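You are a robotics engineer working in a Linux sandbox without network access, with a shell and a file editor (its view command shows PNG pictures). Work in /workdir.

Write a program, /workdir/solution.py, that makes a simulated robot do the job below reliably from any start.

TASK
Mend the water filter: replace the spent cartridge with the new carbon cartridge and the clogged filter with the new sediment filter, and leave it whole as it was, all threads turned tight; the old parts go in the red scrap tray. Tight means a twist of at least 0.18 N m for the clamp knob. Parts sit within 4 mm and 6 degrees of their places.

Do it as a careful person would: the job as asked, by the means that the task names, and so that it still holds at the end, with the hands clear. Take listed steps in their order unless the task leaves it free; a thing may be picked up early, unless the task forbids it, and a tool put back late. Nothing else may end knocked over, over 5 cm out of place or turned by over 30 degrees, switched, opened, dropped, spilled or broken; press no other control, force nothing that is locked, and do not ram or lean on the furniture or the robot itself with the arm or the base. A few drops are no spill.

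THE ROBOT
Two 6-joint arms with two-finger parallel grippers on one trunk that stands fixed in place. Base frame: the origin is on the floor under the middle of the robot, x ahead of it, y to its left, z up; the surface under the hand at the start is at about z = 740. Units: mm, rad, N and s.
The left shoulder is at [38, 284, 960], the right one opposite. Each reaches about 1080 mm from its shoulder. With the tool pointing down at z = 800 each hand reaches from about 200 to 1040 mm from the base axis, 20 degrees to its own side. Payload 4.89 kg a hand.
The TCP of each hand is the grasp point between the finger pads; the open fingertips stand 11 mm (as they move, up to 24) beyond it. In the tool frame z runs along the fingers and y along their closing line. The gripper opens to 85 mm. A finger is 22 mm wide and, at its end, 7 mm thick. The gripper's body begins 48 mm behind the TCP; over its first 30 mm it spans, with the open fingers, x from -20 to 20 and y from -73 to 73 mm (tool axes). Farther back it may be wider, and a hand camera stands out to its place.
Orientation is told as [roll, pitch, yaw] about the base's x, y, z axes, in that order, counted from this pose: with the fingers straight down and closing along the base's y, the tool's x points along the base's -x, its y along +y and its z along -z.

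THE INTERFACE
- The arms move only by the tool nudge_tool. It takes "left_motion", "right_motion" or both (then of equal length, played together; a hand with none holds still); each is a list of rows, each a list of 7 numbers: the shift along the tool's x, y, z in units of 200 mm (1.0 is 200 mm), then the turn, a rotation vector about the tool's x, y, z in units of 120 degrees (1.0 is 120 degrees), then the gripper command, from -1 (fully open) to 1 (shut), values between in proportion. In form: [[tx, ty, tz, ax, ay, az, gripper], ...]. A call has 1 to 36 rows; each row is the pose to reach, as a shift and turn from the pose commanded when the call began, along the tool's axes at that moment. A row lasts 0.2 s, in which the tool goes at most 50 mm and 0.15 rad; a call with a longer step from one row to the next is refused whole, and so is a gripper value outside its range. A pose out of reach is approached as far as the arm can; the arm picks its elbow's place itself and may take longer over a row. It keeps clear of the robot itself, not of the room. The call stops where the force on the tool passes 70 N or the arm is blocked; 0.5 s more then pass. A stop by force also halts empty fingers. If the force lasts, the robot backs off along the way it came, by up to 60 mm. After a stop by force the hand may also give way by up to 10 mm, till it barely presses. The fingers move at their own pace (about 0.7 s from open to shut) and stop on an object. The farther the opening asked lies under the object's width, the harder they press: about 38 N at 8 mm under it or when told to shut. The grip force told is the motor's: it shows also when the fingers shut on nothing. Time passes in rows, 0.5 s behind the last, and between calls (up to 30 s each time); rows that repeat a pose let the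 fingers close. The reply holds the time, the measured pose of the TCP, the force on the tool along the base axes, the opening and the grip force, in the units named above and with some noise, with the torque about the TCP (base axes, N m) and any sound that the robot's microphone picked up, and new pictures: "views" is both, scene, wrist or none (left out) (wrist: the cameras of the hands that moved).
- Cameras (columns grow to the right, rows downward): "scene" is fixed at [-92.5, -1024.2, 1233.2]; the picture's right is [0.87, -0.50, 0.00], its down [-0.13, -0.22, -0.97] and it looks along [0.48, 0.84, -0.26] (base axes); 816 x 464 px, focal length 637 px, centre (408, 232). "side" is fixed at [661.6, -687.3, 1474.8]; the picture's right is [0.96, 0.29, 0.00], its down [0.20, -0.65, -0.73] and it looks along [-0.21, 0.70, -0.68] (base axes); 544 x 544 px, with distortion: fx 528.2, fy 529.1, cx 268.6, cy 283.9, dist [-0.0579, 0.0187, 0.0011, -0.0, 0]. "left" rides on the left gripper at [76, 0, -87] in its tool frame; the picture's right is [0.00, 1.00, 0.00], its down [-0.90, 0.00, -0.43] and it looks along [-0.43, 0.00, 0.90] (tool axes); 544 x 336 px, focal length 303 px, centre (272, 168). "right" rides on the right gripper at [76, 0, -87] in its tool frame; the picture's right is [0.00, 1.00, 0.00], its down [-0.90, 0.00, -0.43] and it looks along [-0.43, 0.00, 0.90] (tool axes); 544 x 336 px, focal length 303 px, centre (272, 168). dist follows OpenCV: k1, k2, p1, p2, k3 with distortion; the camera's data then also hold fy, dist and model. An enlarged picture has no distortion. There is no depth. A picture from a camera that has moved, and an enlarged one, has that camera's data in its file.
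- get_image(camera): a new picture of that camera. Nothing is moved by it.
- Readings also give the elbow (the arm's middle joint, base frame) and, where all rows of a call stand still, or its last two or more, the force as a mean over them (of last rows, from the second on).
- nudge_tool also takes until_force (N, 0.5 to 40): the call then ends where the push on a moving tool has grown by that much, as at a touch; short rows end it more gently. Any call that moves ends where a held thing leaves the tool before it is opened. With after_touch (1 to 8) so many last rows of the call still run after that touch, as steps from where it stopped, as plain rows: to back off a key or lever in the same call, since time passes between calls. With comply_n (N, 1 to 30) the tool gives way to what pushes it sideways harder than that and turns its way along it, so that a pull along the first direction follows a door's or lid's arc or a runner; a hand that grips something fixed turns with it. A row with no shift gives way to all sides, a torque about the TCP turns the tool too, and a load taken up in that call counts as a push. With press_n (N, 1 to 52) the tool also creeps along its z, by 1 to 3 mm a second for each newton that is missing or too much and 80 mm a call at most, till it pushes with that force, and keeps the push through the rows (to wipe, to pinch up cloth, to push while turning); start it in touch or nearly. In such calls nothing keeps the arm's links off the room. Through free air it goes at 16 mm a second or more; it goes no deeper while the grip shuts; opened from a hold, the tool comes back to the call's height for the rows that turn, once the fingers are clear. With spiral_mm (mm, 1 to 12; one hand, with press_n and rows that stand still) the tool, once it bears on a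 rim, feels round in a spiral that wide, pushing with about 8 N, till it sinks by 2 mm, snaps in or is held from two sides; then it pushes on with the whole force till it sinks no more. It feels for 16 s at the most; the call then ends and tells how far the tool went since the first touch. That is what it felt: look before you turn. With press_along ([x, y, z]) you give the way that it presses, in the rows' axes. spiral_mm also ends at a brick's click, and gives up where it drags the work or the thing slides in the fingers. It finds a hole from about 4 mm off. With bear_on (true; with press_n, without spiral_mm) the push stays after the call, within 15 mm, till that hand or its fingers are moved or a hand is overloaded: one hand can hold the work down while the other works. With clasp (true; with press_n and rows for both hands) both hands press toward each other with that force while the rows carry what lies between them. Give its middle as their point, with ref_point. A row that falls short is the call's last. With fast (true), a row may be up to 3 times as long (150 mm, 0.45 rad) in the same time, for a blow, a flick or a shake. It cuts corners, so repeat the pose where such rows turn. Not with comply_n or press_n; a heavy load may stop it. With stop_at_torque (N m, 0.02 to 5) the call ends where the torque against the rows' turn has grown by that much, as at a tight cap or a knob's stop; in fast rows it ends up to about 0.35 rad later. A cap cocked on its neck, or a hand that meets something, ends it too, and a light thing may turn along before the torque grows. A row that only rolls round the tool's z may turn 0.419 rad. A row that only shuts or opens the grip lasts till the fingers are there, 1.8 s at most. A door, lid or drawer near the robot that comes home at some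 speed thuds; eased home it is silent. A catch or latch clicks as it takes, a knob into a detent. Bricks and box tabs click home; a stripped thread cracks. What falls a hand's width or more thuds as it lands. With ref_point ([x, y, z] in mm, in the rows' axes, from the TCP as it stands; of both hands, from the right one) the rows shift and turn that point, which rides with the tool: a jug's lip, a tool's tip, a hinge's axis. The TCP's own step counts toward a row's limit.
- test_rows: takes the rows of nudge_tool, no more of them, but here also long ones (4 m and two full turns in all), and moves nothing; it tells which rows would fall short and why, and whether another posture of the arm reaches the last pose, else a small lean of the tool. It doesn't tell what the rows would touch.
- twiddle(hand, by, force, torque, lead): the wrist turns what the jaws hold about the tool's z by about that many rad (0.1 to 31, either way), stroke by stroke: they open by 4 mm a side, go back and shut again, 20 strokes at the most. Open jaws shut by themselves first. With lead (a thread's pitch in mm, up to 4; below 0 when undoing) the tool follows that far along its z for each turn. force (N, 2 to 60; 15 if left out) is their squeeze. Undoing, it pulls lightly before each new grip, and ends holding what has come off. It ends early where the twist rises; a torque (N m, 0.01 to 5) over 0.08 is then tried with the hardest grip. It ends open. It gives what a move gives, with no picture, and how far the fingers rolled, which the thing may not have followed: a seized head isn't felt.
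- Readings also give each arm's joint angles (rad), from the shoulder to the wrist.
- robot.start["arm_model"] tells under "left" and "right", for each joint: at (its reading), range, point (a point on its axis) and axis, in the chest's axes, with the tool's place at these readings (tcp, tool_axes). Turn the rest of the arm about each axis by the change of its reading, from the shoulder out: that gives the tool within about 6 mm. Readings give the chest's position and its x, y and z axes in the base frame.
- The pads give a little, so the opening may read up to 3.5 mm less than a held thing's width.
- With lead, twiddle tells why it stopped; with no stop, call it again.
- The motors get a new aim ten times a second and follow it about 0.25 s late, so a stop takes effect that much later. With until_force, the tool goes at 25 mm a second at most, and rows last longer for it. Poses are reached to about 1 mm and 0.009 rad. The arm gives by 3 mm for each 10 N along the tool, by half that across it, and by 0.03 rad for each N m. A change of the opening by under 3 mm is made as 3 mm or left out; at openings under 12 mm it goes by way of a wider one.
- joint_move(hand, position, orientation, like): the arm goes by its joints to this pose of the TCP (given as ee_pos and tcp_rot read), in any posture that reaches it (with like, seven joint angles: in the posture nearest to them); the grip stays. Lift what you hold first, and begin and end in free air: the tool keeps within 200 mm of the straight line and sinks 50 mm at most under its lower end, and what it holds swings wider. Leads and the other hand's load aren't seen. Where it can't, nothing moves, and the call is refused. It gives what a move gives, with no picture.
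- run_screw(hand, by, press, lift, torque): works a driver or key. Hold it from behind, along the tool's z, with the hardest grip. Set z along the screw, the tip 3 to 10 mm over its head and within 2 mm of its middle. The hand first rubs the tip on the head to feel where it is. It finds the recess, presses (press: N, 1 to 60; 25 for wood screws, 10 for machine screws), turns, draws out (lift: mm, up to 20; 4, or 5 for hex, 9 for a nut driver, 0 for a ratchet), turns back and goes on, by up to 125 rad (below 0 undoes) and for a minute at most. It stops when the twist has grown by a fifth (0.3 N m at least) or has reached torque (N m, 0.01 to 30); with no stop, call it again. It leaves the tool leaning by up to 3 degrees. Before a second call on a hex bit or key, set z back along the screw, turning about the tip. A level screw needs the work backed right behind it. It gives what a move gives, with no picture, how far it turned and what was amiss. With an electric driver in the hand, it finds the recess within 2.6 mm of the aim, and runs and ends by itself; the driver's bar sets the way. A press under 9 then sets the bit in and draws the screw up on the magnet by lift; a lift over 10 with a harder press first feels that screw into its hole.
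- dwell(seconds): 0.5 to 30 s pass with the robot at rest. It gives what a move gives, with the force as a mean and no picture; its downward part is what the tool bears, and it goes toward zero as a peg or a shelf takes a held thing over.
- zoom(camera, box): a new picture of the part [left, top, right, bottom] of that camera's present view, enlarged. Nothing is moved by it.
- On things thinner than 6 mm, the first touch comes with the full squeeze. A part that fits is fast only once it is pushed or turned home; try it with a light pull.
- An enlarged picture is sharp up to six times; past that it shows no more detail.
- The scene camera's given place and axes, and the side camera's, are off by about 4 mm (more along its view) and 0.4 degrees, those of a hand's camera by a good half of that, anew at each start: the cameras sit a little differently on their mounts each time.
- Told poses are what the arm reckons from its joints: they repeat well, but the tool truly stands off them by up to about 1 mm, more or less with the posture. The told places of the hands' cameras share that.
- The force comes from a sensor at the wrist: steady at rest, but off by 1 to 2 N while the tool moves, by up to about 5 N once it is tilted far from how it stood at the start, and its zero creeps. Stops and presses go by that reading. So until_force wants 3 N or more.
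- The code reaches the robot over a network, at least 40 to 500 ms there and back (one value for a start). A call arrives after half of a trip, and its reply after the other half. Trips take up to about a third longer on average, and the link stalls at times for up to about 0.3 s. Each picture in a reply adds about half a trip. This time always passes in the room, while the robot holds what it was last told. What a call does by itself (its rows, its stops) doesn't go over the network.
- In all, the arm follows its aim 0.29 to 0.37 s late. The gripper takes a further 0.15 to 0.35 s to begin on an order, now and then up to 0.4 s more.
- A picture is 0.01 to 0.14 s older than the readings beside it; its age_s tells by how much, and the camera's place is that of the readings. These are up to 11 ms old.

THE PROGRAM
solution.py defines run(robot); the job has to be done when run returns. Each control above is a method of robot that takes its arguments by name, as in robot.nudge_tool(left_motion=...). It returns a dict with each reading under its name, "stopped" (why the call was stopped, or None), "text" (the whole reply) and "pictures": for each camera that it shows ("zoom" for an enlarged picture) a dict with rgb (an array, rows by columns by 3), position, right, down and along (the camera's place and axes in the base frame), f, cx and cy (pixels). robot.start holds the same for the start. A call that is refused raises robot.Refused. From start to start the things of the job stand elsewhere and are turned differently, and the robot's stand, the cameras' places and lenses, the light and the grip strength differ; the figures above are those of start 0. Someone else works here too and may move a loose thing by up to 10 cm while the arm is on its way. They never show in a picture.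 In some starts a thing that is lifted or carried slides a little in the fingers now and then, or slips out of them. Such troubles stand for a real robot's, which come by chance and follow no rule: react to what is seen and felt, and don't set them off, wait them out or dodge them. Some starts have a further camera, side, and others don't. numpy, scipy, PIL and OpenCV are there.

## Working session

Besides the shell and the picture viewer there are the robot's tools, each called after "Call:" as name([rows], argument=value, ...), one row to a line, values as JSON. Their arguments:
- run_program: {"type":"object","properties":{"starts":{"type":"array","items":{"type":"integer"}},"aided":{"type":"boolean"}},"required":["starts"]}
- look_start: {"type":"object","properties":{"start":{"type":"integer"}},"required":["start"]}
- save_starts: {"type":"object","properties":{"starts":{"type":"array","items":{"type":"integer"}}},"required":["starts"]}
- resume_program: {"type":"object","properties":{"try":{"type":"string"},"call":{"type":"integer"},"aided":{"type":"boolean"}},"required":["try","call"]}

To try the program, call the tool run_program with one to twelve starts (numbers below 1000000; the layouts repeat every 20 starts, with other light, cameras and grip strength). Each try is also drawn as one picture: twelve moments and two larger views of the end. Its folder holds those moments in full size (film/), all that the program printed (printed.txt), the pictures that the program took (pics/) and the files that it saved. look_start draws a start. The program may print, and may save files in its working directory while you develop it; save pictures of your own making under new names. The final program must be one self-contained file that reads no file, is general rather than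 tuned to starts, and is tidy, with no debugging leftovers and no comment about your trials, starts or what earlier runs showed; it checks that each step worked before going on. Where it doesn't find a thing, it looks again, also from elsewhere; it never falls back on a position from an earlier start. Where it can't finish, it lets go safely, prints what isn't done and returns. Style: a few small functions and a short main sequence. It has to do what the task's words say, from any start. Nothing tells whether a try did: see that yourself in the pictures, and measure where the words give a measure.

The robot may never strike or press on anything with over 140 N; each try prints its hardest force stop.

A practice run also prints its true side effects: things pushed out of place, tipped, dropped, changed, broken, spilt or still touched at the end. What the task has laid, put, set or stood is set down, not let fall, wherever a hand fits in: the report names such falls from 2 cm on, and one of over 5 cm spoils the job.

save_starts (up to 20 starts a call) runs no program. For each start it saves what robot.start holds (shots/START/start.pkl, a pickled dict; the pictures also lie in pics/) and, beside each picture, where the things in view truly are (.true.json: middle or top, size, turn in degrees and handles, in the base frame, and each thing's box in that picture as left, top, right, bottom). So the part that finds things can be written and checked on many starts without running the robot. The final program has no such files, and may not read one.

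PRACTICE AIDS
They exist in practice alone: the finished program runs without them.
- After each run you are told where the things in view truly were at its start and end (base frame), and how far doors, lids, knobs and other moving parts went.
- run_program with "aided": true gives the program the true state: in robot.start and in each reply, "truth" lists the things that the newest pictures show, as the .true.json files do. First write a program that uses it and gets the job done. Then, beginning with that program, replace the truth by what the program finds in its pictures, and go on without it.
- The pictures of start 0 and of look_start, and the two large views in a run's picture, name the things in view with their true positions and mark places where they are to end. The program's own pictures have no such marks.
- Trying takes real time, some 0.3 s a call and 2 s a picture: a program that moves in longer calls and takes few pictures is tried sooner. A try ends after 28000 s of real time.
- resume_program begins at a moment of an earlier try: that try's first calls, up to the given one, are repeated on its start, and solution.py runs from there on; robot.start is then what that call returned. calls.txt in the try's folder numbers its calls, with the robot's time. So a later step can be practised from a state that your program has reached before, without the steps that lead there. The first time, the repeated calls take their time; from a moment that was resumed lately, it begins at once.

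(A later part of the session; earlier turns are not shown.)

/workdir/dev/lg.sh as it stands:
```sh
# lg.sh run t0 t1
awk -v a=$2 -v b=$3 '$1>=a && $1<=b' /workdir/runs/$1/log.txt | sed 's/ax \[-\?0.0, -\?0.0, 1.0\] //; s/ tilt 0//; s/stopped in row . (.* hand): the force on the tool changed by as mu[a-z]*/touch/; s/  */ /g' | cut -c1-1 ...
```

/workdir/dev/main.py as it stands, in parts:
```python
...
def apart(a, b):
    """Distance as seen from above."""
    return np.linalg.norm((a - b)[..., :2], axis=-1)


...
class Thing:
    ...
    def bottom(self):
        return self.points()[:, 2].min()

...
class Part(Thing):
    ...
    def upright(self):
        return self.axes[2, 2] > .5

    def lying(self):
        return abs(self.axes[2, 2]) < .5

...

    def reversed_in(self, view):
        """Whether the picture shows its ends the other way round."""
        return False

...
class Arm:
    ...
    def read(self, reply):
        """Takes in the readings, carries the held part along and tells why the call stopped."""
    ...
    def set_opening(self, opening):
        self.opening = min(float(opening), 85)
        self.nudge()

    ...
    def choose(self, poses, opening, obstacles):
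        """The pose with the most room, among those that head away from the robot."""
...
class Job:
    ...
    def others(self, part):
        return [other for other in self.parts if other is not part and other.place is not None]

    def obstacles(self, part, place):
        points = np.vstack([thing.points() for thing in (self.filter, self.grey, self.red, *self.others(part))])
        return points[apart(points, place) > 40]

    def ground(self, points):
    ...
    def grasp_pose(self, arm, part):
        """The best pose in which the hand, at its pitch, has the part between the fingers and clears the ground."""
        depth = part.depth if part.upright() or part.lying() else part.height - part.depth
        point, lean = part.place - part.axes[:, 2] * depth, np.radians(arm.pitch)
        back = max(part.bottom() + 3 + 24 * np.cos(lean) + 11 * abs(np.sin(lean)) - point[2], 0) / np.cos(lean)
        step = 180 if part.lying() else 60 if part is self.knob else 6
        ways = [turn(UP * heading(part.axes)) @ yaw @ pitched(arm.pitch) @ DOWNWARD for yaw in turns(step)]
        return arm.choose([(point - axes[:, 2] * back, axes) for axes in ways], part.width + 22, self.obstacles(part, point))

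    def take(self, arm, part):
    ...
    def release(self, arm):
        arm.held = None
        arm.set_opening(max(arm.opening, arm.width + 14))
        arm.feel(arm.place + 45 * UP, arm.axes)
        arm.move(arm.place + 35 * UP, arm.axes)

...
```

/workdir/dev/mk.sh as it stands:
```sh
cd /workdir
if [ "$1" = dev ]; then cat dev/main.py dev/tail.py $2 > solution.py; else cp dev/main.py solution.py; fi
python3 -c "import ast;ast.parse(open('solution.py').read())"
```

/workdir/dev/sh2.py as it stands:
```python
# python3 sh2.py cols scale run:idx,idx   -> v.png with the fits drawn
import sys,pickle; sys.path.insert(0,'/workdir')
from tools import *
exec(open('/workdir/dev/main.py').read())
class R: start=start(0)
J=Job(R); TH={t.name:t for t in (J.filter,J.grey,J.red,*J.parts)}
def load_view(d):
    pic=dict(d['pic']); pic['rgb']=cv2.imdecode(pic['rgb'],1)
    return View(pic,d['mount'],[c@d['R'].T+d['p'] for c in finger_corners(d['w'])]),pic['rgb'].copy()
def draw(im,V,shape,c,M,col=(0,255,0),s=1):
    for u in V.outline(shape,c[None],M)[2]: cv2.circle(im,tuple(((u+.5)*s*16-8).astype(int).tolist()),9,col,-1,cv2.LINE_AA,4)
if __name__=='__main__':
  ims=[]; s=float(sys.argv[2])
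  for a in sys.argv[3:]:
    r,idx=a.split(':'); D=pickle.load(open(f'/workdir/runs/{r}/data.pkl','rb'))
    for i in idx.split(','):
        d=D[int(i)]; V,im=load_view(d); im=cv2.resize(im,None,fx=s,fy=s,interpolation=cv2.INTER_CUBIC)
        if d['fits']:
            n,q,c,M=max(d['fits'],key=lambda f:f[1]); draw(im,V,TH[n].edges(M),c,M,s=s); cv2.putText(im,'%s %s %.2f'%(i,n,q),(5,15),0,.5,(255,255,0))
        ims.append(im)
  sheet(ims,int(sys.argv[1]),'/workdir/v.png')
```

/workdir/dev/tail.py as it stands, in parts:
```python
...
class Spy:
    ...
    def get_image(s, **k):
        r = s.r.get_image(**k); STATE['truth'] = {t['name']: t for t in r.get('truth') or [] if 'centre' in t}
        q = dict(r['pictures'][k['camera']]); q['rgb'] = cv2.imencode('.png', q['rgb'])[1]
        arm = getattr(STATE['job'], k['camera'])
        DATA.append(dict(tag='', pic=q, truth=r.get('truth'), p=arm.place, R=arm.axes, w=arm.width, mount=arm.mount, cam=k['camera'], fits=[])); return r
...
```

Call:
run_program(starts=[110,111,112,113,114,115,116,117,118,119,120,121])

```text
start 110: the program ran to its end; ended at 836 s after 310 calls; force stops 0; side effects: none; picture: runs/025_start110/film.png
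truly, at the start (base frame, mm): water filter middle [695.0, -44.0, 827.0], turned -128.0 degrees; carbon cartridge middle [586.0, 172.0, 781.0], turned -101.0 degrees; sediment filter middle [602.0, 260.0, 765.0], turned -101.0 degrees; clear housing middle [715.0, -18.0, 834.0], turned -128.0 degrees; clamp knob middle [715.0, -18.0, 909.0], turned -128.0 degrees; spent cartridge middle [715.0, -18.0, 807.0], turned -128.0 degrees; clogged filter middle [715.0, -18.0, 866.0], turned -128.0 degrees; filter scrap top [627.0, -281.0, 744.0], turned -90.0 degrees; red scrap tray middle [627.0, -281.0, 755.0], turned -90.0 degrees; grey tray middle [673.0, 201.0, 747.0], turned -101.0 degrees
truly, at the end (base frame, mm): water filter middle [695.0, -44.0, 827.0], turned -128.0 degrees; carbon cartridge middle [715.0, -18.0, 807.0], turned -158.0 degrees; sediment filter middle [716.0, -19.0, 866.0], turned -87.0 degrees; clear housing middle [715.0, -18.0, 834.0], turned -121.0 degrees; clamp knob middle [715.0, -18.0, 909.0], turned -154.0 degrees; spent cartridge middle [626.0, -245.0, 781.0], turned -32.0 degrees; clogged filter middle [626.0, -317.0, 765.0], turned -77.0 degrees; filter scrap top [627.0, -281.0, 744.0], turned -90.0 degrees
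The filter is mended.

start 111: the program ran to its end; ended at 613 s after 265 calls; force stops 0; side effects: none; picture: runs/025_start111/film.png
truly, at the start (base frame, mm): water filter middle [591.0, -25.0, 827.0], turned -66.0 degrees; carbon cartridge middle [520.0, 185.0, 781.0], turned -90.0 degrees; sediment filter middle [520.0, 275.0, 765.0], turned -90.0 degrees; clear housing middle [578.0, 5.0, 834.0], turned -66.0 degrees; clamp knob middle [578.0, 5.0, 909.0], turned -66.0 degrees; spent cartridge middle [578.0, 5.0, 807.0], turned -66.0 degrees; clogged filter middle [578.0, 5.0, 866.0], turned -66.0 degrees; filter scrap top [632.0, -308.0, 744.0], turned -115.0 degrees; red scrap tray middle [632.0, -308.0, 755.0], turned -115.0 degrees; grey tray middle [600.0, 229.0, 747.0], turned -90.0 degrees
truly, at the end (base frame, mm): water filter middle [591.0, -25.0, 827.0], turned -66.0 degrees; carbon cartridge middle [642.0, 167.0, 772.0], turned 4.0 degrees; sediment filter middle [520.0, 275.0, 765.0], turned -90.0 degrees; clear housing middle [601.0, 245.0, 808.0], turned -61.0 degrees; clamp knob middle [677.0, 227.0, 755.0], turned -72.0 degrees; spent cartridge middle [648.0, -274.0, 781.0], turned -39.0 degrees; clogged filter middle [617.0, -340.0, 765.0], turned -35.0 degrees; filter scrap top [632.0, -308.0, 744.0], turned -115.0 degrees
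 497.9    stop left stopped in row 5 (left hand): the held thing left the tool; the comman [517.5, 185.5, 996.1] [0.6, 0.2, -0.1]
 497.9 TROUBLE the carbon cartridge slipped out of the fingers
 516.9 TROUBLE there is no room for the left hand
 536.9 TROUBLE there is no room for the left hand
 556.6 TROUBLE there is no room for the left hand
 575.9 TROUBLE there is no room for the left hand
 595.5 TROUBLE there is no room for the left hand
Not done, because there is no room for the left hand: fit new parts, close filter

start 112: the program ran to its end; ended at 946 s after 346 calls; force stops 0; side effects: none; picture: runs/025_start112/film.png
truly, at the start (base frame, mm): water filter middle [568.0, -52.0, 827.0], turned -107.0 degrees; carbon cartridge middle [529.0, 217.0, 781.0], turned -109.0 degrees; sediment filter middle [559.0, 302.0, 765.0], turned -109.0 degrees; clear housing middle [577.0, -21.0, 834.0], turned -107.0 degrees; clamp knob middle [577.0, -21.0, 909.0], turned -107.0 degrees; spent cartridge middle [577.0, -21.0, 807.0], turned -107.0 degrees; clogged filter middle [577.0, -21.0, 866.0], turned -107.0 degrees; filter scrap top [600.0, -301.0, 744.0], turned -69.0 degrees; grey tray middle [619.0, 233.0, 747.0], turned -109.0 degrees; red scrap tray middle [600.0, -301.0, 755.0], turned -69.0 degrees
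truly, at the end (base frame, mm): water filter middle [568.0, -52.0, 827.0], turned -106.0 degrees; carbon cartridge middle [576.0, -20.0, 807.0], turned -142.0 degrees; sediment filter middle [576.0, -20.0, 866.0], turned -145.0 degrees; clear housing middle [577.0, -20.0, 834.0], turned -98.0 degrees; clamp knob middle [578.0, -21.0, 909.0], turned -157.0 degrees; spent cartridge middle [586.0, -270.0, 781.0], turned -135.0 degrees; clogged filter middle [612.0, -336.0, 765.0], turned 163.0 degrees; filter scrap top [600.0, -301.0, 744.0], turned -69.0 degrees
The filter is mended.

start 113: the program ran to its end; ended at 889 s after 315 calls; force stops 0; side effects: none; picture: runs/025_start113/film.png
truly, at the start (base frame, mm): water filter middle [693.0, 19.0, 827.0], turned -62.0 degrees; carbon cartridge middle [563.0, 207.0, 781.0], turned -91.0 degrees; sediment filter middle [565.0, 297.0, 765.0], turned -91.0 degrees; clear housing middle [678.0, 48.0, 834.0], turned -62.0 degrees; clamp knob middle [678.0, 48.0, 909.0], turned -62.0 degrees; spent cartridge middle [678.0, 48.0, 807.0], turned -62.0 degrees; clogged filter middle [678.0, 48.0, 866.0], turned -62.0 degrees; filter scrap top [653.0, -263.0, 744.0], turned -100.0 degrees; grey tray middle [644.0, 250.0, 747.0], turned -91.0 degrees; red scrap tray middle [653.0, -263.0, 755.0], turned -100.0 degrees
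truly, at the end (base frame, mm): water filter middle [693.0, 19.0, 827.0], turned -62.0 degrees; carbon cartridge middle [679.0, 48.0, 807.0], turned -50.0 degrees; sediment filter middle [678.0, 49.0, 866.0], turned -74.0 degrees; clear housing middle [678.0, 48.0, 834.0], turned -57.0 degrees; clamp knob middle [678.0, 48.0, 909.0], turned -96.0 degrees; spent cartridge middle [658.0, -226.0, 781.0], turned -20.0 degrees; clogged filter middle [647.0, -297.0, 765.0], turned -15.0 degrees; filter scrap top [653.0, -263.0, 744.0], turned -100.0 degrees
The filter is mended.

start 114: the program ran to its end; ended at 828 s after 315 calls; force stops 0; side effects: none; picture: runs/025_start114/film.png
truly, at the start (base frame, mm): water filter middle [702.0, -20.0, 827.0], turned -136.0 degrees; carbon cartridge middle [549.0, 215.0, 781.0], turned -84.0 degrees; sediment filter middle [539.0, 304.0, 765.0], turned -84.0 degrees; clear housing middle [725.0, 2.0, 834.0], turned -136.0 degrees; clamp knob middle [725.0, 2.0, 909.0], turned -136.0 degrees; spent cartridge middle [725.0, 2.0, 807.0], turned -136.0 degrees; clogged filter middle [725.0, 2.0, 866.0], turned -136.0 degrees; filter scrap top [641.0, -261.0, 744.0], turned -94.0 degrees; grey tray middle [624.0, 268.0, 747.0], turned -84.0 degrees; red scrap tray middle [641.0, -261.0, 755.0], turned -94.0 degrees
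truly, at the end (base frame, mm): water filter middle [702.0, -20.0, 827.0], turned -136.0 degrees; carbon cartridge middle [725.0, 2.0, 807.0], turned -163.0 degrees; sediment filter middle [725.0, 3.0, 866.0], turned -28.0 degrees; clear housing middle [724.0, 3.0, 834.0], turned -137.0 degrees; clamp knob middle [725.0, 3.0, 909.0], turned -157.0 degrees; spent cartridge middle [643.0, -223.0, 781.0], turned -27.0 degrees; clogged filter middle [637.0, -295.0, 765.0], turned -86.0 degrees; filter scrap top [641.0, -261.0, 744.0], turned -94.0 degrees
The filter is mended.

start 115: the program ran to its end; ended at 517 s after 222 calls; force stops 0; side effects: none; picture: runs/025_start115/film.png
truly, at the start (base frame, mm): water filter middle [526.0, 4.0, 827.0], turned -79.0 degrees; carbon cartridge middle [488.0, 222.0, 781.0], turned -83.0 degrees; sediment filter middle [478.0, 311.0, 765.0], turned -83.0 degrees; clear housing middle [519.0, 36.0, 834.0], turned -79.0 degrees; clamp knob middle [519.0, 36.0, 909.0], turned -79.0 degrees; spent cartridge middle [519.0, 36.0, 807.0], turned -79.0 degrees; clogged filter middle [519.0, 36.0, 866.0], turned -79.0 degrees; filter scrap top [544.0, -224.0, 744.0], turned -102.0 degrees; red scrap tray middle [544.0, -224.0, 755.0], turned -102.0 degrees; grey tray middle [563.0, 276.0, 747.0], turned -83.0 degrees
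truly, at the end (base frame, mm): water filter middle [526.0, 4.0, 827.0], turned -79.0 degrees; carbon cartridge middle [487.0, 223.0, 781.0], turned -79.0 degrees; sediment filter middle [478.0, 311.0, 765.0], turned -83.0 degrees; clear housing middle [558.0, 286.0, 773.0], turned -7.0 degrees; clamp knob middle [637.0, 285.0, 755.0], turned -73.0 degrees; spent cartridge middle [520.0, 37.0, 807.0], turned -79.0 degrees; clogged filter middle [520.0, 37.0, 866.0], turned -79.0 degrees; filter scrap top [544.0, -224.0, 744.0], turned -102.0 degrees
 354.0 TROUBLE the housing is not in its place
 383.9 TROUBLE something is in the way of the fingers at the housing
 413.2 TROUBLE something is in the way of the fingers at the housing
 442.3 TROUBLE something is in the way of the fingers at the housing
 471.8 TROUBLE something is in the way of the fingers at the housing
 501.0 TROUBLE something is in the way of the fingers at the housing
Not done, because something is in the way of the fingers at the housing: open filter, scrap old parts, fit new parts, close filter

start 116: the program ran to its end; ended at 935 s after 324 calls; force stops 0; side effects: none; picture: runs/025_start116/film.png
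truly, at the start (base frame, mm): water filter middle [587.0, 26.0, 827.0], turned -119.0 degrees; carbon cartridge middle [544.0, 253.0, 781.0], turned -101.0 degrees; sediment filter middle [561.0, 342.0, 765.0], turned -101.0 degrees; clear housing middle [602.0, 55.0, 834.0], turned -119.0 degrees; clamp knob middle [602.0, 55.0, 909.0], turned -119.0 degrees; spent cartridge middle [602.0, 55.0, 807.0], turned -119.0 degrees; clogged filter middle [602.0, 55.0, 866.0], turned -119.0 degrees; filter scrap top [602.0, -243.0, 744.0], turned -117.0 degrees; red scrap tray middle [602.0, -243.0, 755.0], turned -117.0 degrees; grey tray middle [631.0, 283.0, 747.0], turned -101.0 degrees
truly, at the end (base frame, mm): water filter middle [587.0, 27.0, 827.0], turned -119.0 degrees; carbon cartridge middle [604.0, 55.0, 807.0], turned -140.0 degrees; sediment filter middle [603.0, 55.0, 866.0], turned -156.0 degrees; clear housing middle [602.0, 55.0, 834.0], turned -116.0 degrees; clamp knob middle [602.0, 55.0, 909.0], turned -155.0 degrees; spent cartridge middle [620.0, -211.0, 781.0], turned -51.0 degrees; clogged filter middle [585.0, -275.0, 765.0], turned -106.0 degrees; filter scrap top [602.0, -243.0, 744.0], turned -117.0 degrees
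The filter is mended.

start 117: the program ran to its end; ended at 845 s after 302 calls; force stops 0; side effects: none; picture: runs/025_start117/film.png
truly, at the start (base frame, mm): water filter middle [757.0, 35.0, 827.0], turned -120.0 degrees; carbon cartridge middle [609.0, 266.0, 781.0], turned -92.0 degrees; sediment filter middle [612.0, 356.0, 765.0], turned -92.0 degrees; clear housing middle [774.0, 63.0, 834.0], turned -120.0 degrees; clamp knob middle [774.0, 63.0, 909.0], turned -120.0 degrees; spent cartridge middle [774.0, 63.0, 807.0], turned -120.0 degrees; clogged filter middle [774.0, 63.0, 866.0], turned -120.0 degrees; filter scrap top [678.0, -245.0, 744.0], turned -99.0 degrees; grey tray middle [691.0, 308.0, 747.0], turned -92.0 degrees; red scrap tray middle [678.0, -245.0, 755.0], turned -99.0 degrees
truly, at the end (base frame, mm): water filter middle [757.0, 35.0, 827.0], turned -119.0 degrees; carbon cartridge middle [774.0, 63.0, 807.0], turned -149.0 degrees; sediment filter middle [773.0, 64.0, 866.0], turned -146.0 degrees; clear housing middle [772.0, 63.0, 834.0], turned -115.0 degrees; clamp knob middle [773.0, 64.0, 909.0], turned -155.0 degrees; spent cartridge middle [685.0, -213.0, 781.0], turned -39.0 degrees; clogged filter middle [672.0, -283.0, 765.0], turned -74.0 degrees; filter scrap top [678.0, -245.0, 744.0], turned -99.0 degrees
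The filter is mended.

start 118: the program ran to its end; ended at 815 s after 316 calls; force stops 0; side effects: none; picture: runs/025_start118/film.png
truly, at the start (base frame, mm): water filter middle [646.0, -24.0, 827.0], turned -22.0 degrees; carbon cartridge middle [585.0, 145.0, 781.0], turned -93.0 degrees; sediment filter middle [589.0, 235.0, 765.0], turned -93.0 degrees; clear housing middle [616.0, -12.0, 834.0], turned -22.0 degrees; clamp knob middle [616.0, -12.0, 909.0], turned -22.0 degrees; spent cartridge middle [616.0, -12.0, 807.0], turned -22.0 degrees; clogged filter middle [616.0, -12.0, 866.0], turned -22.0 degrees; filter scrap top [579.0, -236.0, 744.0], turned -98.0 degrees; grey tray middle [667.0, 187.0, 747.0], turned -93.0 degrees; red scrap tray middle [579.0, -236.0, 755.0], turned -98.0 degrees
truly, at the end (base frame, mm): water filter middle [646.0, -24.0, 827.0], turned -23.0 degrees; carbon cartridge middle [615.0, -12.0, 807.0], turned -139.0 degrees; sediment filter middle [616.0, -12.0, 866.0], turned -81.0 degrees; clear housing middle [616.0, -11.0, 834.0], turned -18.0 degrees; clamp knob middle [616.0, -12.0, 909.0], turned -35.0 degrees; spent cartridge middle [584.0, -197.0, 781.0], turned 20.0 degrees; clogged filter middle [575.0, -270.0, 765.0], turned 25.0 degrees; filter scrap top [579.0, -236.0, 744.0], turned -98.0 degrees
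The filter is mended.

start 119: the program ran to its end; ended at 827 s after 338 calls; force stops 0; side effects: none; picture: runs/025_start119/film.png
truly, at the start (base frame, mm): water filter middle [628.0, -44.0, 827.0], turned -66.0 degrees; carbon cartridge middle [587.0, 228.0, 781.0], turned -100.0 degrees; sediment filter middle [603.0, 316.0, 765.0], turned -100.0 degrees; clear housing middle [615.0, -15.0, 834.0], turned -66.0 degrees; clamp knob middle [615.0, -15.0, 909.0], turned -66.0 degrees; spent cartridge middle [615.0, -15.0, 807.0], turned -66.0 degrees; clogged filter middle [615.0, -15.0, 866.0], turned -66.0 degrees; filter scrap top [669.0, -310.0, 744.0], turned -57.0 degrees; grey tray middle [674.0, 258.0, 747.0], turned -100.0 degrees; red scrap tray middle [669.0, -310.0, 755.0], turned -57.0 degrees
truly, at the end (base frame, mm): water filter middle [628.0, -44.0, 827.0], turned -66.0 degrees; carbon cartridge middle [615.0, -15.0, 807.0], turned -138.0 degrees; sediment filter middle [614.0, -14.0, 866.0], turned -117.0 degrees; clear housing middle [615.0, -15.0, 834.0], turned -62.0 degrees; clamp knob middle [615.0, -15.0, 909.0], turned -97.0 degrees; spent cartridge middle [648.0, -278.0, 781.0], turned -113.0 degrees; clogged filter middle [687.0, -341.0, 765.0], turned -114.0 degrees; filter scrap top [669.0, -310.0, 744.0], turned -57.0 degrees
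 586.8 TROUBLE the clamp knob is not between the fingers
The filter is mended.

start 120: the program ran to its end; ended at 887 s after 311 calls; force stops 0; side effects: none; picture: runs/025_start120/film.png
truly, at the start (base frame, mm): water filter middle [560.0, -8.0, 827.0], turned -76.0 degrees; carbon cartridge middle [549.0, 225.0, 781.0], turned -80.0 degrees; sediment filter middle [533.0, 313.0, 765.0], turned -80.0 degrees; clear housing middle [553.0, 24.0, 834.0], turned -76.0 degrees; clamp knob middle [553.0, 24.0, 909.0], turned -76.0 degrees; spent cartridge middle [553.0, 24.0, 807.0], turned -76.0 degrees; clogged filter middle [553.0, 24.0, 866.0], turned -76.0 degrees; filter scrap top [490.0, -242.0, 744.0], turned -68.0 degrees; grey tray middle [620.0, 283.0, 747.0], turned -80.0 degrees; red scrap tray middle [490.0, -242.0, 755.0], turned -68.0 degrees
truly, at the end (base frame, mm): water filter middle [560.0, -7.0, 827.0], turned -76.0 degrees; carbon cartridge middle [552.0, 25.0, 807.0], turned -135.0 degrees; sediment filter middle [552.0, 25.0, 866.0], turned -118.0 degrees; clear housing middle [552.0, 24.0, 834.0], turned -72.0 degrees; clamp knob middle [552.0, 24.0, 909.0], turned -94.0 degrees; spent cartridge middle [474.0, -208.0, 781.0], turned -136.0 degrees; clogged filter middle [501.0, -275.0, 765.0], turned -124.0 degrees; filter scrap top [490.0, -242.0, 744.0], turned -68.0 degrees; red scrap tray middle [490.0, -242.0, 755.0], turned -68.0 degrees
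The filter is mended.

start 121: the program ran to its end; ended at 915 s after 327 calls; force stops 0; side effects: none; picture: runs/025_start121/film.png
truly, at the start (base frame, mm): water filter middle [598.0, -40.0, 827.0], turned -134.0 degrees; carbon cartridge middle [567.0, 223.0, 781.0], turned -115.0 degrees; sediment filter middle [605.0, 305.0, 765.0], turned -115.0 degrees; clear housing middle [621.0, -16.0, 834.0], turned -134.0 degrees; clamp knob middle [621.0, -16.0, 909.0], turned -134.0 degrees; spent cartridge middle [621.0, -16.0, 807.0], turned -134.0 degrees; clogged filter middle [621.0, -16.0, 866.0], turned -134.0 degrees; filter scrap top [572.0, -288.0, 744.0], turned -57.0 degrees; red scrap tray middle [572.0, -288.0, 755.0], turned -57.0 degrees
truly, at the end (base frame, mm): water filter middle [598.0, -39.0, 827.0], turned -134.0 degrees; carbon cartridge middle [620.0, -17.0, 807.0], turned -162.0 degrees; sediment filter middle [620.0, -17.0, 866.0], turned -108.0 degrees; clear housing middle [620.0, -17.0, 834.0], turned -128.0 degrees; clamp knob middle [621.0, -16.0, 909.0], turned -154.0 degrees; spent cartridge middle [553.0, -257.0, 781.0], turned -127.0 degrees; clogged filter middle [592.0, -318.0, 765.0], turned 173.0 degrees; filter scrap top [572.0, -288.0, 744.0], turned -57.0 degrees
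The filter is mended.
```

```bash
cd /workdir; sh dev/lg.sh 025_start115 320 385 | cut -c1-130; echo; sh dev/lg.sh 025_start111 488 518 | cut -c1-130; grep -B4 " on housing" runs/02[234]_*/log.txt | grep -A2 "much.* 900.3\]" | cut -c1-200
```

```text
 329.5 took housing [518.3, 35.3, 877.7] w 57.7 F [-0.4, 0.0, 0.1]
 341.2 #33 grey tray q 0.74 [563.78, 276.71, 754.0] yaw 96 
 341.2 pose [560.53, 307.08, 851.91] heading -12.0 room 47.98
 344.2 #34 housing q 0.62 [559.88, 306.27, 935.14] yaw -6 
 344.2 #34 slide housing top over tcp -11.66 z 935.14 
 348.6 stop left touch [561.2, 306.9, 884.4] [0.4, -0.4, 1.1]
 354.0 #35 housing q 0.03 [560.76, 304.72, 872.39] ax [-0.0, 0.01, 1.0] yaw -6 
 354.0 TROUBLE the housing is not in its place
 364.2 #37 water filter q 0.83 [518.56, 35.76, 782.0] yaw -78 
 368.0 #38 housing q 0.13 [497.48, 135.06, 868.0] yaw 0 
 368.0 #38 housing q 0.6 [566.61, 349.27, 773.0] ax [0.16, 0.99, 0.0] yaw 81 
 368.0 #38 housing q 0.29 [518.41, 35.61, 898.0] yaw 0 
 372.4 #40 housing q 0.07 [538.79, 323.68, 872.0] yaw 1 
 372.4 #40 housing q 0.62 [566.38, 349.81, 773.0] ax [0.13, 0.99, 0.0] yaw 82 
 372.4 #40 housing q 0.04 [518.26, 34.3, 898.0] yaw 0 
 372.4 found housing [549.49, 222.93, 773.0] [-0.13, -0.99, -0.0] 
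 372.4 pose [552.12, 242.76, 773.0] heading 82.42 room -14.48
 379.6 #41 housing q 0.74 [549.98, 222.66, 773.0] ax [-0.13, -0.99, -0.0] yaw 83 
 379.6 pose [552.5, 242.5, 773.0] heading 82.78 room -14.75
 383.9 stop left touch [552.6, 242.5, 793.0] [0.1, 0.4, -0.3]
 383.9 TROUBLE something is in the way of the fingers at the housing

 492.2 #45 carbon cartridge q 0.81 [518.57, 184.9, 819.0] yaw 0 
 494.0 took carbon cartridge [518.7, 184.6, 795.2] w 45.2 F [1.2, 0.4, -0.5]
 497.9 stop left stopped in row 5 (left hand): the held thing left the tool; the comman [517.5, 185.5, 996.1] [0.6, 0.2, -0.1]
 497.9 TROUBLE the carbon cartridge slipped out of the fingers
 508.8 #47 water filter q 0.81 [576.58, 5.55, 782.0] yaw -66 
 511.5 #48 carbon cartridge q 0.23 [618.9, 153.5, 819.0] yaw 2 
 511.5 #48 carbon cartridge q 0.78 [632.88, 204.98, 767.0] ax [-0.28, 0.96, 0.0] yaw 106 
 511.5 #48 carbon cartridge q 0.03 [575.46, 6.18, 845.0] yaw 1 
 516.9 #50 carbon cartridge q 0.07 [618.38, 194.45, 819.0] yaw 0 
 516.9 #50 carbon cartridge q 0.55 [633.71, 201.37, 767.0] ax [-0.26, 0.97, 0.0] yaw 105 
 516.9 #50 carbon cartridge q -0.1 [576.71, 5.25, 845.0] yaw 1 
 516.9 found carbon cartridge [633.71, 201.37, 767.0] [-0.26, 0.97, 0.0] 
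 516.9 TROUBLE there is no room for the left hand
runs/023_start20/log.txt- 624.3    stop left stopped in row 2 (left hand): the force on the tool changed by as much [553.2, 24.2, 900.3] [0.4, -0.1, 0.5]
runs/023_start20/log.txt: 624.3 on housing [0.82, 1.65, 0.06] F [0.4, -0.1, 0.5]
--
```

```bash
cd /workdir/dev; python3 sh2.py 3 1 025_start115:32,34,35,40 025_start111:49,50; sh lg.sh 023_start20 595 632 | cut -c1-120
```

```text
 597.6 #61 water filter q 0.86 [551.92, 22.64, 782.0] yaw -77 err [-0.2, -0.9, 0.0]
 597.6 pose [552.47, 22.53, 878.42] heading -12.0 room 35.83
 599.7 #62 housing q 0.68 [551.67, 24.69, 1067.76] yaw -6 err [-0.4, 1.6, 0.8]
 599.7 #62 slide housing top over tcp -1.34 z 1067.76 err [-0.5, 0.6, 0.8]
 614.7 stop left touch [552.4, 22.9, 909.5] [0.5, 0.3, -1.2]
 614.7 #63 housing q 0.61 [551.86, 23.89, 908.3] yaw -6 err [-0.3, 1.9, 0.3]
 614.7 #63 slide housing top over tcp -1.2 z 908.3 err [-0.2, 1.0, 0.3]
 618.3 stop left touch [553.5, 23.0, 909.4] [-2.5, 2.9, -0.8]
 618.3 #64 housing q 0.6 [552.93, 23.99, 907.79] yaw -6 err [-0.3, 1.2, 0.8]
 618.3 #64 slide housing top over tcp -1.61 z 907.79 err [-0.2, 0.3, 0.8]
 624.3 stop left touch [553.2, 24.2, 900.3] [0.4, -0.1, 0.5]
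 624.3 on housing [0.82, 1.65, 0.06] F [0.4, -0.1, 0.5]
 630.2 #65 housing q 0.77 [551.99, 24.39, 898.06] yaw -10 err [-0.1, 0.4, 0.1]
 630.2 BROUGHT housing [0.07, 1.75, 0.06]
 630.2 pose [692.8, 295.17, 771.0] heading -12.46 room 35.74
```

View /workdir/v.png

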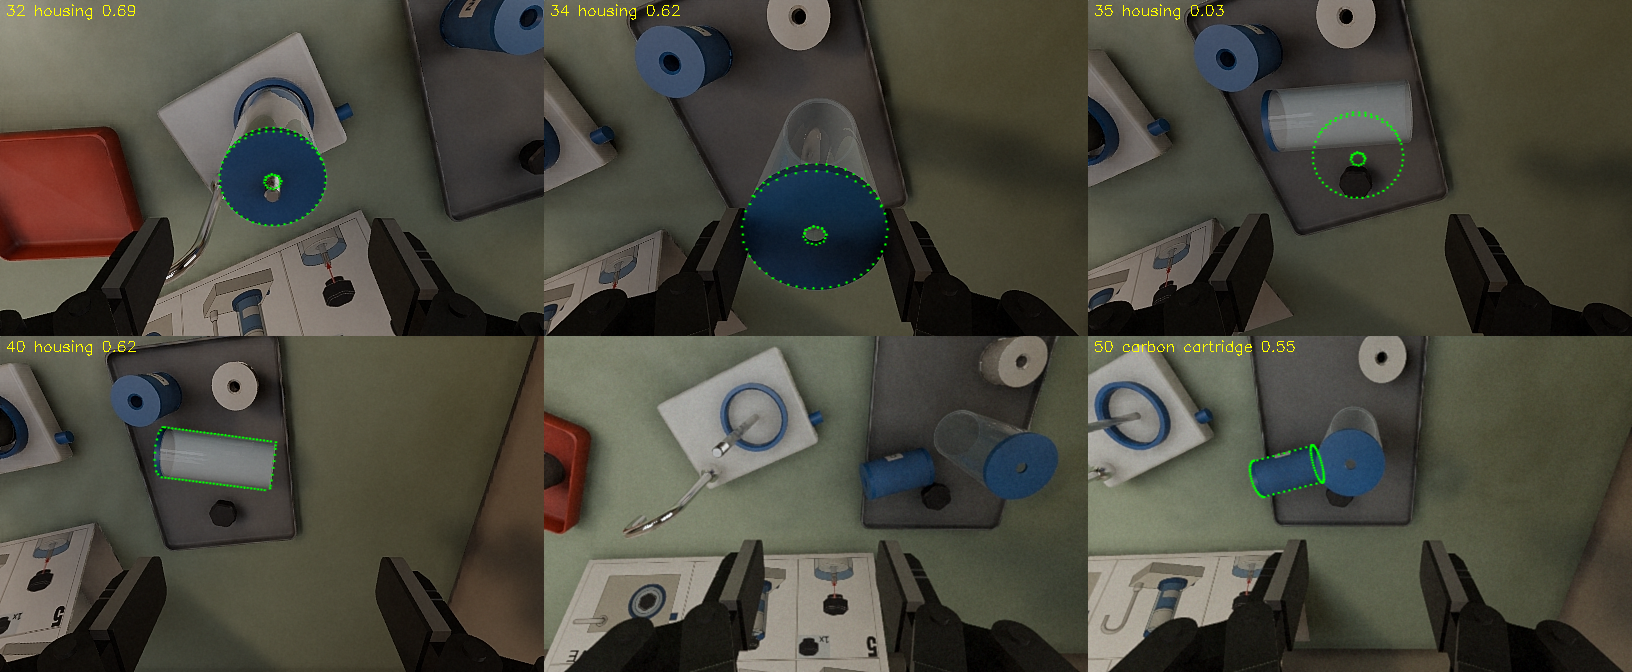

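```bash
cd /workdir; awk '$2>=329 && $2<=356' runs/025_start115/calls.txt | tr '\n' ';'; cat > solution.py <<'E'
import numpy as np
def run(robot):
    def show(r,tag):
        print(tag,r['clock'],r['left_ee_pos'],r['left_force'],r['left_moment'],r['left_width'],r.get('stopped'),[(t['centre'],t['tilt']) for t in r.get('truth') or [] if 'housing' in t['name']])
    show(robot.start,'start')
    show(robot.get_image(camera='left'),'pic')
    robot.zoom(camera='scene',box=[300,150,500,330])
    show(robot.nudge_tool(left_motion=[[0,0,0,0,0,0,1-2*72/85]],views='wrist'),'open')
    robot.zoom(camera='scene',box=[300,150,500,330])
    show(robot.nudge_tool(left_motion=[[0,0,-.1,0,0,0,1-2*72/85]],views='wrist'),'up')
E
```

```text
95 329.5 s nudge_tool;96 331.8 s nudge_tool;97 334.1 s nudge_tool;98 336.4 s nudge_tool;99 338.7 s nudge_tool;100 339.6 s nudge_tool;101 341.2 s nudge_tool;102 341.2 s get_image;103 342.9 s nudge_tool;104 344.2 s nudge_tool;105 344.3 s get_image;106 346.4 s nudge_tool;107 348.6 s nudge_tool;108 349.9 s nudge_tool;109 351.5 s nudge_tool;110 353.1 s nudge_tool;111 354.0 s nudge_tool;112 354.1 s get_image;113 355.5 s nudge_tool;
```

Call:
resume_program(try="025_start115", call=107, aided=true)

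```text
start 115: the program crashed; ended at 349 s after 1 calls; force stops 0; side effects: filter housing is still touched; picture: runs/026_start115/film.png
truly, at the start (base frame, mm): water filter middle [526.0, 4.0, 827.0], turned -79.0 degrees; carbon cartridge middle [488.0, 222.0, 781.0], turned -83.0 degrees; sediment filter middle [478.0, 311.0, 765.0], turned -83.0 degrees; clear housing middle [519.0, 36.0, 834.0], turned -79.0 degrees; clamp knob middle [519.0, 36.0, 909.0], turned -79.0 degrees; spent cartridge middle [519.0, 36.0, 807.0], turned -79.0 degrees; clogged filter middle [519.0, 36.0, 866.0], turned -79.0 degrees; filter scrap top [544.0, -224.0, 744.0], turned -102.0 degrees; red scrap tray middle [544.0, -224.0, 755.0], turned -102.0 degrees; grey tray middle [563.0, 276.0, 747.0], turned -83.0 degrees
truly, at the end (base frame, mm): water filter middle [526.0, 4.0, 827.0], turned -79.0 degrees; carbon cartridge middle [488.0, 222.0, 781.0], turned -83.0 degrees; sediment filter middle [478.0, 311.0, 765.0], turned -83.0 degrees; clear housing middle [561.0, 308.0, 809.0], turned -68.0 degrees; clamp knob middle [637.0, 285.0, 755.0], turned -73.0 degrees; spent cartridge middle [520.0, 37.0, 807.0], turned -79.0 degrees; clogged filter middle [520.0, 37.0, 866.0], turned -79.0 degrees; filter scrap top [544.0, -224.0, 744.0], turned -102.0 degrees; grey tray middle [563.0, 276.0, 747.0], turned -83.0 degrees
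start 348.6 [561.4, 306.9, 884.4] [0.4, -0.4, 1.1] [0.03, -0.14, 0.0] 58.1 stopped in row 1 (left hand): the force on the tool changed by as much as was asked; the commanded pose now lies on the row's line, as far along as the tool got [([562.0, 308.0, 809.0], 1)]
Traceback (most recent call last):
  File "solution.py", line 6, in run
    show(robot.get_image(camera='left'),'pic')
    ~~~~^^^^^^^^^^^^^^^^^^^^^^^^^^^^^^^^^^^^^^
  File "solution.py", line 4, in show
    print(tag,r['clock'],r['left_ee_pos'],r['left_force'],r['left_moment'],r['left_width'],r.get('stopped'),[(t['centre'],t['tilt']) for t in r.get('truth') or [] if 'housing' in t['name']])
              ~^^^^^^^^^
KeyError: 'clock'
```

```bash
cd /workdir; sed -i "s/print(tag,r\['clock'\].*r.get('stopped'),/print(tag,*[r.get(k) for k in ('clock','left_ee_pos','left_force','left_moment','left_width','stopped')],/; /get_image/d" solution.py; cat solution.py | head -5
```

```text
import numpy as np
def run(robot):
    def show(r,tag):
        print(tag,*[r.get(k) for k in ('clock','left_ee_pos','left_force','left_moment','left_width','stopped')],[(t['centre'],t['tilt']) for t in r.get('truth') or [] if 'housing' in t['name']])
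    show(robot.start,'start')
```

Call:
resume_program(try="025_start115", call=107, aided=true)

```text
start 115: the program ran to its end; ended at 351 s after 4 calls; force stops 0; side effects: none; picture: runs/027_start115/film.png
truly, at the start (base frame, mm): water filter middle [526.0, 4.0, 827.0], turned -79.0 degrees; carbon cartridge middle [488.0, 222.0, 781.0], turned -83.0 degrees; sediment filter middle [478.0, 311.0, 765.0], turned -83.0 degrees; clear housing middle [519.0, 36.0, 834.0], turned -79.0 degrees; clamp knob middle [519.0, 36.0, 909.0], turned -79.0 degrees; spent cartridge middle [519.0, 36.0, 807.0], turned -79.0 degrees; clogged filter middle [519.0, 36.0, 866.0], turned -79.0 degrees; filter scrap top [544.0, -224.0, 744.0], turned -102.0 degrees; red scrap tray middle [544.0, -224.0, 755.0], turned -102.0 degrees; grey tray middle [563.0, 276.0, 747.0], turned -83.0 degrees
truly, at the end (base frame, mm): water filter middle [526.0, 4.0, 827.0], turned -79.0 degrees; carbon cartridge middle [488.0, 222.0, 781.0], turned -83.0 degrees; sediment filter middle [478.0, 311.0, 765.0], turned -83.0 degrees; clear housing middle [560.0, 324.0, 813.0], turned -60.0 degrees; clamp knob middle [637.0, 285.0, 755.0], turned -73.0 degrees; spent cartridge middle [520.0, 37.0, 807.0], turned -79.0 degrees; clogged filter middle [520.0, 37.0, 866.0], turned -79.0 degrees; filter scrap top [544.0, -224.0, 744.0], turned -102.0 degrees; grey tray middle [563.0, 276.0, 747.0], turned -83.0 degrees
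start 348.6 [561.4, 306.9, 884.4] [0.4, -0.4, 1.1] [0.03, -0.14, 0.0] 58.1 stopped in row 1 (left hand): the force on the tool changed by as much as was asked; the commanded pose now lies on the row's line, as far along as the tool got [([562.0, 308.0, 809.0], 1)]
open 350.2 [560.3, 307.3, 884.1] [0.3, -0.2, -0.6] [0.0, 0.04, -0.01] 72.2 None [([562.0, 320.0, 810.0], 5)]
up 351.3 [560.1, 307.3, 904.5] [0.3, -0.2, -0.9] [0.05, 0.04, -0.02] 72.2 None [([563.0, 332.0, 814.0], 27)]
```

```bash
cd /workdir; cat > solution.py <<'E'
import numpy as np
def run(robot):
    def show(r,tag):
        print(tag,*[r.get(k) for k in ('clock','left_ee_pos','left_force','left_moment','left_width','left_grip_force')],[(t['centre'],t['tilt']) for t in r.get('truth') or [] if 'housing' in t['name']])
    show(robot.start,'start')
    robot.zoom(camera='left',box=[150,60,400,320])
    for w in (46,54,57,60,63,72,72):
        show(robot.nudge_tool(left_motion=[[0,0,0,0,0,0,1-2*w/85]],views='wrist'),w)
E
```

```text
(no output)
```

Call:
resume_program(try="025_start115", call=107, aided=true)

```text
start 115: the program ran to its end; ended at 358 s after 8 calls; force stops 0; side effects: filter housing is still touched; picture: runs/028_start115/film.png
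truly, at the start (base frame, mm): water filter middle [526.0, 4.0, 827.0], turned -79.0 degrees; carbon cartridge middle [488.0, 222.0, 781.0], turned -83.0 degrees; sediment filter middle [478.0, 311.0, 765.0], turned -83.0 degrees; clear housing middle [519.0, 36.0, 834.0], turned -79.0 degrees; clamp knob middle [519.0, 36.0, 909.0], turned -79.0 degrees; spent cartridge middle [519.0, 36.0, 807.0], turned -79.0 degrees; clogged filter middle [519.0, 36.0, 866.0], turned -79.0 degrees; filter scrap top [544.0, -224.0, 744.0], turned -102.0 degrees; red scrap tray middle [544.0, -224.0, 755.0], turned -102.0 degrees; grey tray middle [563.0, 276.0, 747.0], turned -83.0 degrees
truly, at the end (base frame, mm): water filter middle [526.0, 4.0, 827.0], turned -79.0 degrees; carbon cartridge middle [488.0, 222.0, 781.0], turned -83.0 degrees; sediment filter middle [478.0, 311.0, 765.0], turned -83.0 degrees; clear housing middle [562.0, 317.0, 809.0], turned -66.0 degrees; clamp knob middle [637.0, 285.0, 755.0], turned -73.0 degrees; spent cartridge middle [520.0, 37.0, 807.0], turned -79.0 degrees; clogged filter middle [520.0, 37.0, 866.0], turned -79.0 degrees; filter scrap top [544.0, -224.0, 744.0], turned -102.0 degrees; grey tray middle [563.0, 276.0, 747.0], turned -83.0 degrees
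start 348.6 [561.4, 306.9, 884.4] [0.4, -0.4, 1.1] [0.03, -0.14, 0.0] 58.1 25.2 [([562.0, 308.0, 809.0], 1)]
46 349.6 [561.4, 307.0, 884.5] [0.7, -0.2, 0.1] [-0.02, -0.03, -0.01] 58.1 26.0 [([561.0, 308.0, 809.0], 1)]
54 350.6 [561.4, 307.0, 884.5] [0.6, -0.2, 0.5] [-0.01, -0.02, -0.01] 58.1 25.5 [([561.0, 308.0, 809.0], 1)]
57 352.3 [560.2, 307.2, 884.4] [0.1, 0.2, 0.6] [0.06, -0.02, 0.0] 58.1 2.1 [([561.0, 313.0, 810.0], 6)]
60 353.9 [560.2, 307.2, 884.4] [-0.3, -0.1, -0.2] [0.05, -0.05, -0.01] 61.0 0.0 [([561.0, 314.0, 810.0], 5)]
63 355.5 [560.2, 307.2, 884.4] [0.1, -0.4, -0.5] [0.08, 0.01, -0.01] 64.0 0.4 [([561.0, 315.0, 810.0], 4)]
72 356.6 [560.2, 307.2, 884.4] [0.2, -0.3, -0.4] [0.07, 0.02, -0.01] 72.2 0.7 [([562.0, 317.0, 809.0], 2)]
72 357.6 [560.2, 307.2, 884.4] [0.1, 0.0, -0.3] [0.05, 0.02, -0.01] 72.2 0.1 [([562.0, 317.0, 809.0], 2)]
```

```bash
cd /workdir; sed -i "s/for w in (46,54,57,60,63,72,72):/for w in (60,72):/; /zoom/d" solution.py; cat >> solution.py <<'E'
    for k in range(3): show(robot.nudge_tool(left_motion=[[0,0,-.1,0,0,0,1-2*72/85]],views='wrist',until_force=5),'up')
E
```

```text
(no output)
```

Call:
resume_program(try="025_start115", call=107, aided=true)

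```text
start 115: the program ran to its end; ended at 356 s after 5 calls; force stops 0; side effects: none; picture: runs/029_start115/film.png
truly, at the start (base frame, mm): water filter middle [526.0, 4.0, 827.0], turned -79.0 degrees; carbon cartridge middle [488.0, 222.0, 781.0], turned -83.0 degrees; sediment filter middle [478.0, 311.0, 765.0], turned -83.0 degrees; clear housing middle [519.0, 36.0, 834.0], turned -79.0 degrees; clamp knob middle [519.0, 36.0, 909.0], turned -79.0 degrees; spent cartridge middle [519.0, 36.0, 807.0], turned -79.0 degrees; clogged filter middle [519.0, 36.0, 866.0], turned -79.0 degrees; filter scrap top [544.0, -224.0, 744.0], turned -102.0 degrees; red scrap tray middle [544.0, -224.0, 755.0], turned -102.0 degrees; grey tray middle [563.0, 276.0, 747.0], turned -83.0 degrees
truly, at the end (base frame, mm): water filter middle [526.0, 4.0, 827.0], turned -79.0 degrees; carbon cartridge middle [488.0, 222.0, 781.0], turned -83.0 degrees; sediment filter middle [478.0, 311.0, 765.0], turned -83.0 degrees; clear housing middle [562.0, 315.0, 808.0], turned -66.0 degrees; clamp knob middle [637.0, 285.0, 755.0], turned -73.0 degrees; spent cartridge middle [520.0, 37.0, 807.0], turned -79.0 degrees; clogged filter middle [520.0, 37.0, 866.0], turned -79.0 degrees; filter scrap top [544.0, -224.0, 744.0], turned -102.0 degrees; grey tray middle [563.0, 276.0, 747.0], turned -83.0 degrees
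start 348.6 [561.4, 306.9, 884.4] [0.4, -0.4, 1.1] [0.03, -0.14, 0.0] 58.1 25.2 [([562.0, 308.0, 809.0], 1)]
60 350.1 [560.3, 307.3, 884.2] [0.2, 0.0, -0.2] [0.01, 0.0, 0.0] 59.9 0.1 [([561.0, 310.0, 809.0], 2)]
72 351.5 [560.3, 307.4, 884.2] [0.0, 0.0, 0.0] [0.04, -0.02, -0.01] 72.2 0.2 [([562.0, 315.0, 808.0], 0)]
up 353.0 [560.3, 307.2, 904.6] [-0.3, 0.5, -0.5] [-0.07, -0.04, -0.04] 72.2 0.1 [([562.0, 315.0, 808.0], 0)]
up 354.6 [560.0, 307.2, 924.5] [0.0, 0.0, -0.7] [0.0, -0.02, -0.02] 72.2 0.0 [([562.0, 315.0, 808.0], 0)]
up 356.1 [560.2, 307.0, 944.4] [-0.5, 0.5, -0.6] [-0.07, -0.1, -0.03] 72.2 0.1 [([562.0, 315.0, 808.0], 0)]
```

```bash
cd /workdir/dev; python3 - <<'E'
s=open('main.py').read()
def rep(a,b):
    global s
    assert s.count(a)==1,(s.count(a),a); s=s.replace(a,b)
rep("""        arm.held = None
        arm.set_opening(max(arm.opening, arm.width + 14))
""","""        \"\"\"Slackens the grip first, so that the part settles between the fingers, then opens and rises.\"\"\"
        arm.held = None
        for gap in (2, 12):
            arm.set_opening(max(arm.opening, arm.width + gap))
""")
rep("""        depth = part.depth if part.upright() or part.lying() else part.height - part.depth
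        point, lean = part.place - part.axes[:, 2] * depth, np.radians(arm.pitch)
        back = max(part.bottom() + 3 + 24 * np.cos(lean) + 11 * abs(np.sin(lean)) - point[2], 0) / np.cos(lean)
""","""        points, lean = part.grip_points(arm.pitch), np.radians(arm.pitch)
        back = max(part.bottom() + 3 + 24 * np.cos(lean) + 11 * abs(np.sin(lean)) - points[0, 2], 0) / np.cos(lean)
""")
rep("""        return arm.choose([(point - axes[:, 2] * back, axes) for axes in ways], part.width + 22, self.obstacles(part, point))
""","""        poses = [(point - axes[:, 2] * back, axes) for point in points for axes in ways]
        return arm.choose(poses, part.width + 22, self.obstacles(part, points[0]))
""")
rep("""    def reversed_in(self, view):
        \"\"\"Whether""","""    def grip_points(self, pitch):
        \"\"\"Near its upper end or, if it is to be carried lying, in the middle or near either end.\"\"\"
        depths = [self.depth if self.upright() or self.lying() else self.height - self.depth]
        if self.lying() and not pitch:
            depths = [self.height / 2, self.depth, self.height - self.depth]
        return self.place - np.outer(depths, self.axes[:, 2])

    def reversed_in(self, view):
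        \"\"\"Whether""")
rep("""        points = np.vstack([thing.points() for thing in (self.filter, self.grey, self.red, *self.others(part))])
        return points[apart(points, place) > 40]
""","""        \"\"\"Points on all the other things; for a place on the rod, without what is right under it.\"\"\"
        points = np.vstack([thing.points() for thing in (self.filter, self.grey, self.red, *self.others(part))])
        return points[apart(points, place) > 40] if apart(place, self.filter.place) < 6 else points
""")
open('main.py','w').write(s)
E
sh mk.sh dev
```

```text
(no output)
```

Call:
run_program(starts=[111,115], aided=true)

```text
start 111: the program ran to its end; ended at 928 s after 381 calls; force stops 0; side effects: none; picture: runs/030_start111/film.png
truly, at the start (base frame, mm): water filter middle [591.0, -25.0, 827.0], turned -66.0 degrees; carbon cartridge middle [520.0, 185.0, 781.0], turned -90.0 degrees; sediment filter middle [520.0, 275.0, 765.0], turned -90.0 degrees; clear housing middle [578.0, 5.0, 834.0], turned -66.0 degrees; clamp knob middle [578.0, 5.0, 909.0], turned -66.0 degrees; spent cartridge middle [578.0, 5.0, 807.0], turned -66.0 degrees; clogged filter middle [578.0, 5.0, 866.0], turned -66.0 degrees; filter scrap top [632.0, -308.0, 744.0], turned -115.0 degrees; red scrap tray middle [632.0, -308.0, 755.0], turned -115.0 degrees; grey tray middle [600.0, 229.0, 747.0], turned -90.0 degrees
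truly, at the end (base frame, mm): water filter middle [591.0, -25.0, 827.0], turned -66.0 degrees; carbon cartridge middle [576.0, 5.0, 807.0], turned -143.0 degrees; sediment filter middle [577.0, 5.0, 866.0], turned -123.0 degrees; clear housing middle [577.0, 4.0, 834.0], turned -68.0 degrees; clamp knob middle [578.0, 5.0, 909.0], turned -36.0 degrees; spent cartridge middle [647.0, -274.0, 781.0], turned -41.0 degrees; clogged filter middle [617.0, -339.0, 765.0], turned -33.0 degrees; filter scrap top [632.0, -308.0, 744.0], turned -115.0 degrees
 630.2 TROUBLE the clamp knob is not between the fingers
The filter is mended.

start 115: the program ran to its end; ended at 858 s after 357 calls; force stops 0; side effects: none; picture: runs/030_start115/film.png
truly, at the start (base frame, mm): water filter middle [526.0, 4.0, 827.0], turned -79.0 degrees; carbon cartridge middle [488.0, 222.0, 781.0], turned -83.0 degrees; sediment filter middle [478.0, 311.0, 765.0], turned -83.0 degrees; clear housing middle [519.0, 36.0, 834.0], turned -79.0 degrees; clamp knob middle [519.0, 36.0, 909.0], turned -79.0 degrees; spent cartridge middle [519.0, 36.0, 807.0], turned -79.0 degrees; clogged filter middle [519.0, 36.0, 866.0], turned -79.0 degrees; filter scrap top [544.0, -224.0, 744.0], turned -102.0 degrees; red scrap tray middle [544.0, -224.0, 755.0], turned -102.0 degrees; grey tray middle [563.0, 276.0, 747.0], turned -83.0 degrees
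truly, at the end (base frame, mm): water filter middle [526.0, 4.0, 827.0], turned -79.0 degrees; carbon cartridge middle [518.0, 37.0, 807.0], turned -143.0 degrees; sediment filter middle [519.0, 36.0, 866.0], turned -81.0 degrees; clear housing middle [520.0, 37.0, 834.0], turned -68.0 degrees; clamp knob middle [519.0, 36.0, 909.0], turned -77.0 degrees; spent cartridge middle [551.0, -189.0, 781.0], turned -35.0 degrees; clogged filter middle [534.0, -258.0, 765.0], turned -21.0 degrees; filter scrap top [544.0, -224.0, 744.0], turned -102.0 degrees
 331.2    stop left stopped in row 1 (left hand): the held thing left the tool; the comman [518.8, 36.2, 919.5] [-0.1, 0.1, 0.0]
 331.2 TROUBLE the housing slipped out of the fingers
The filter is mended.
```

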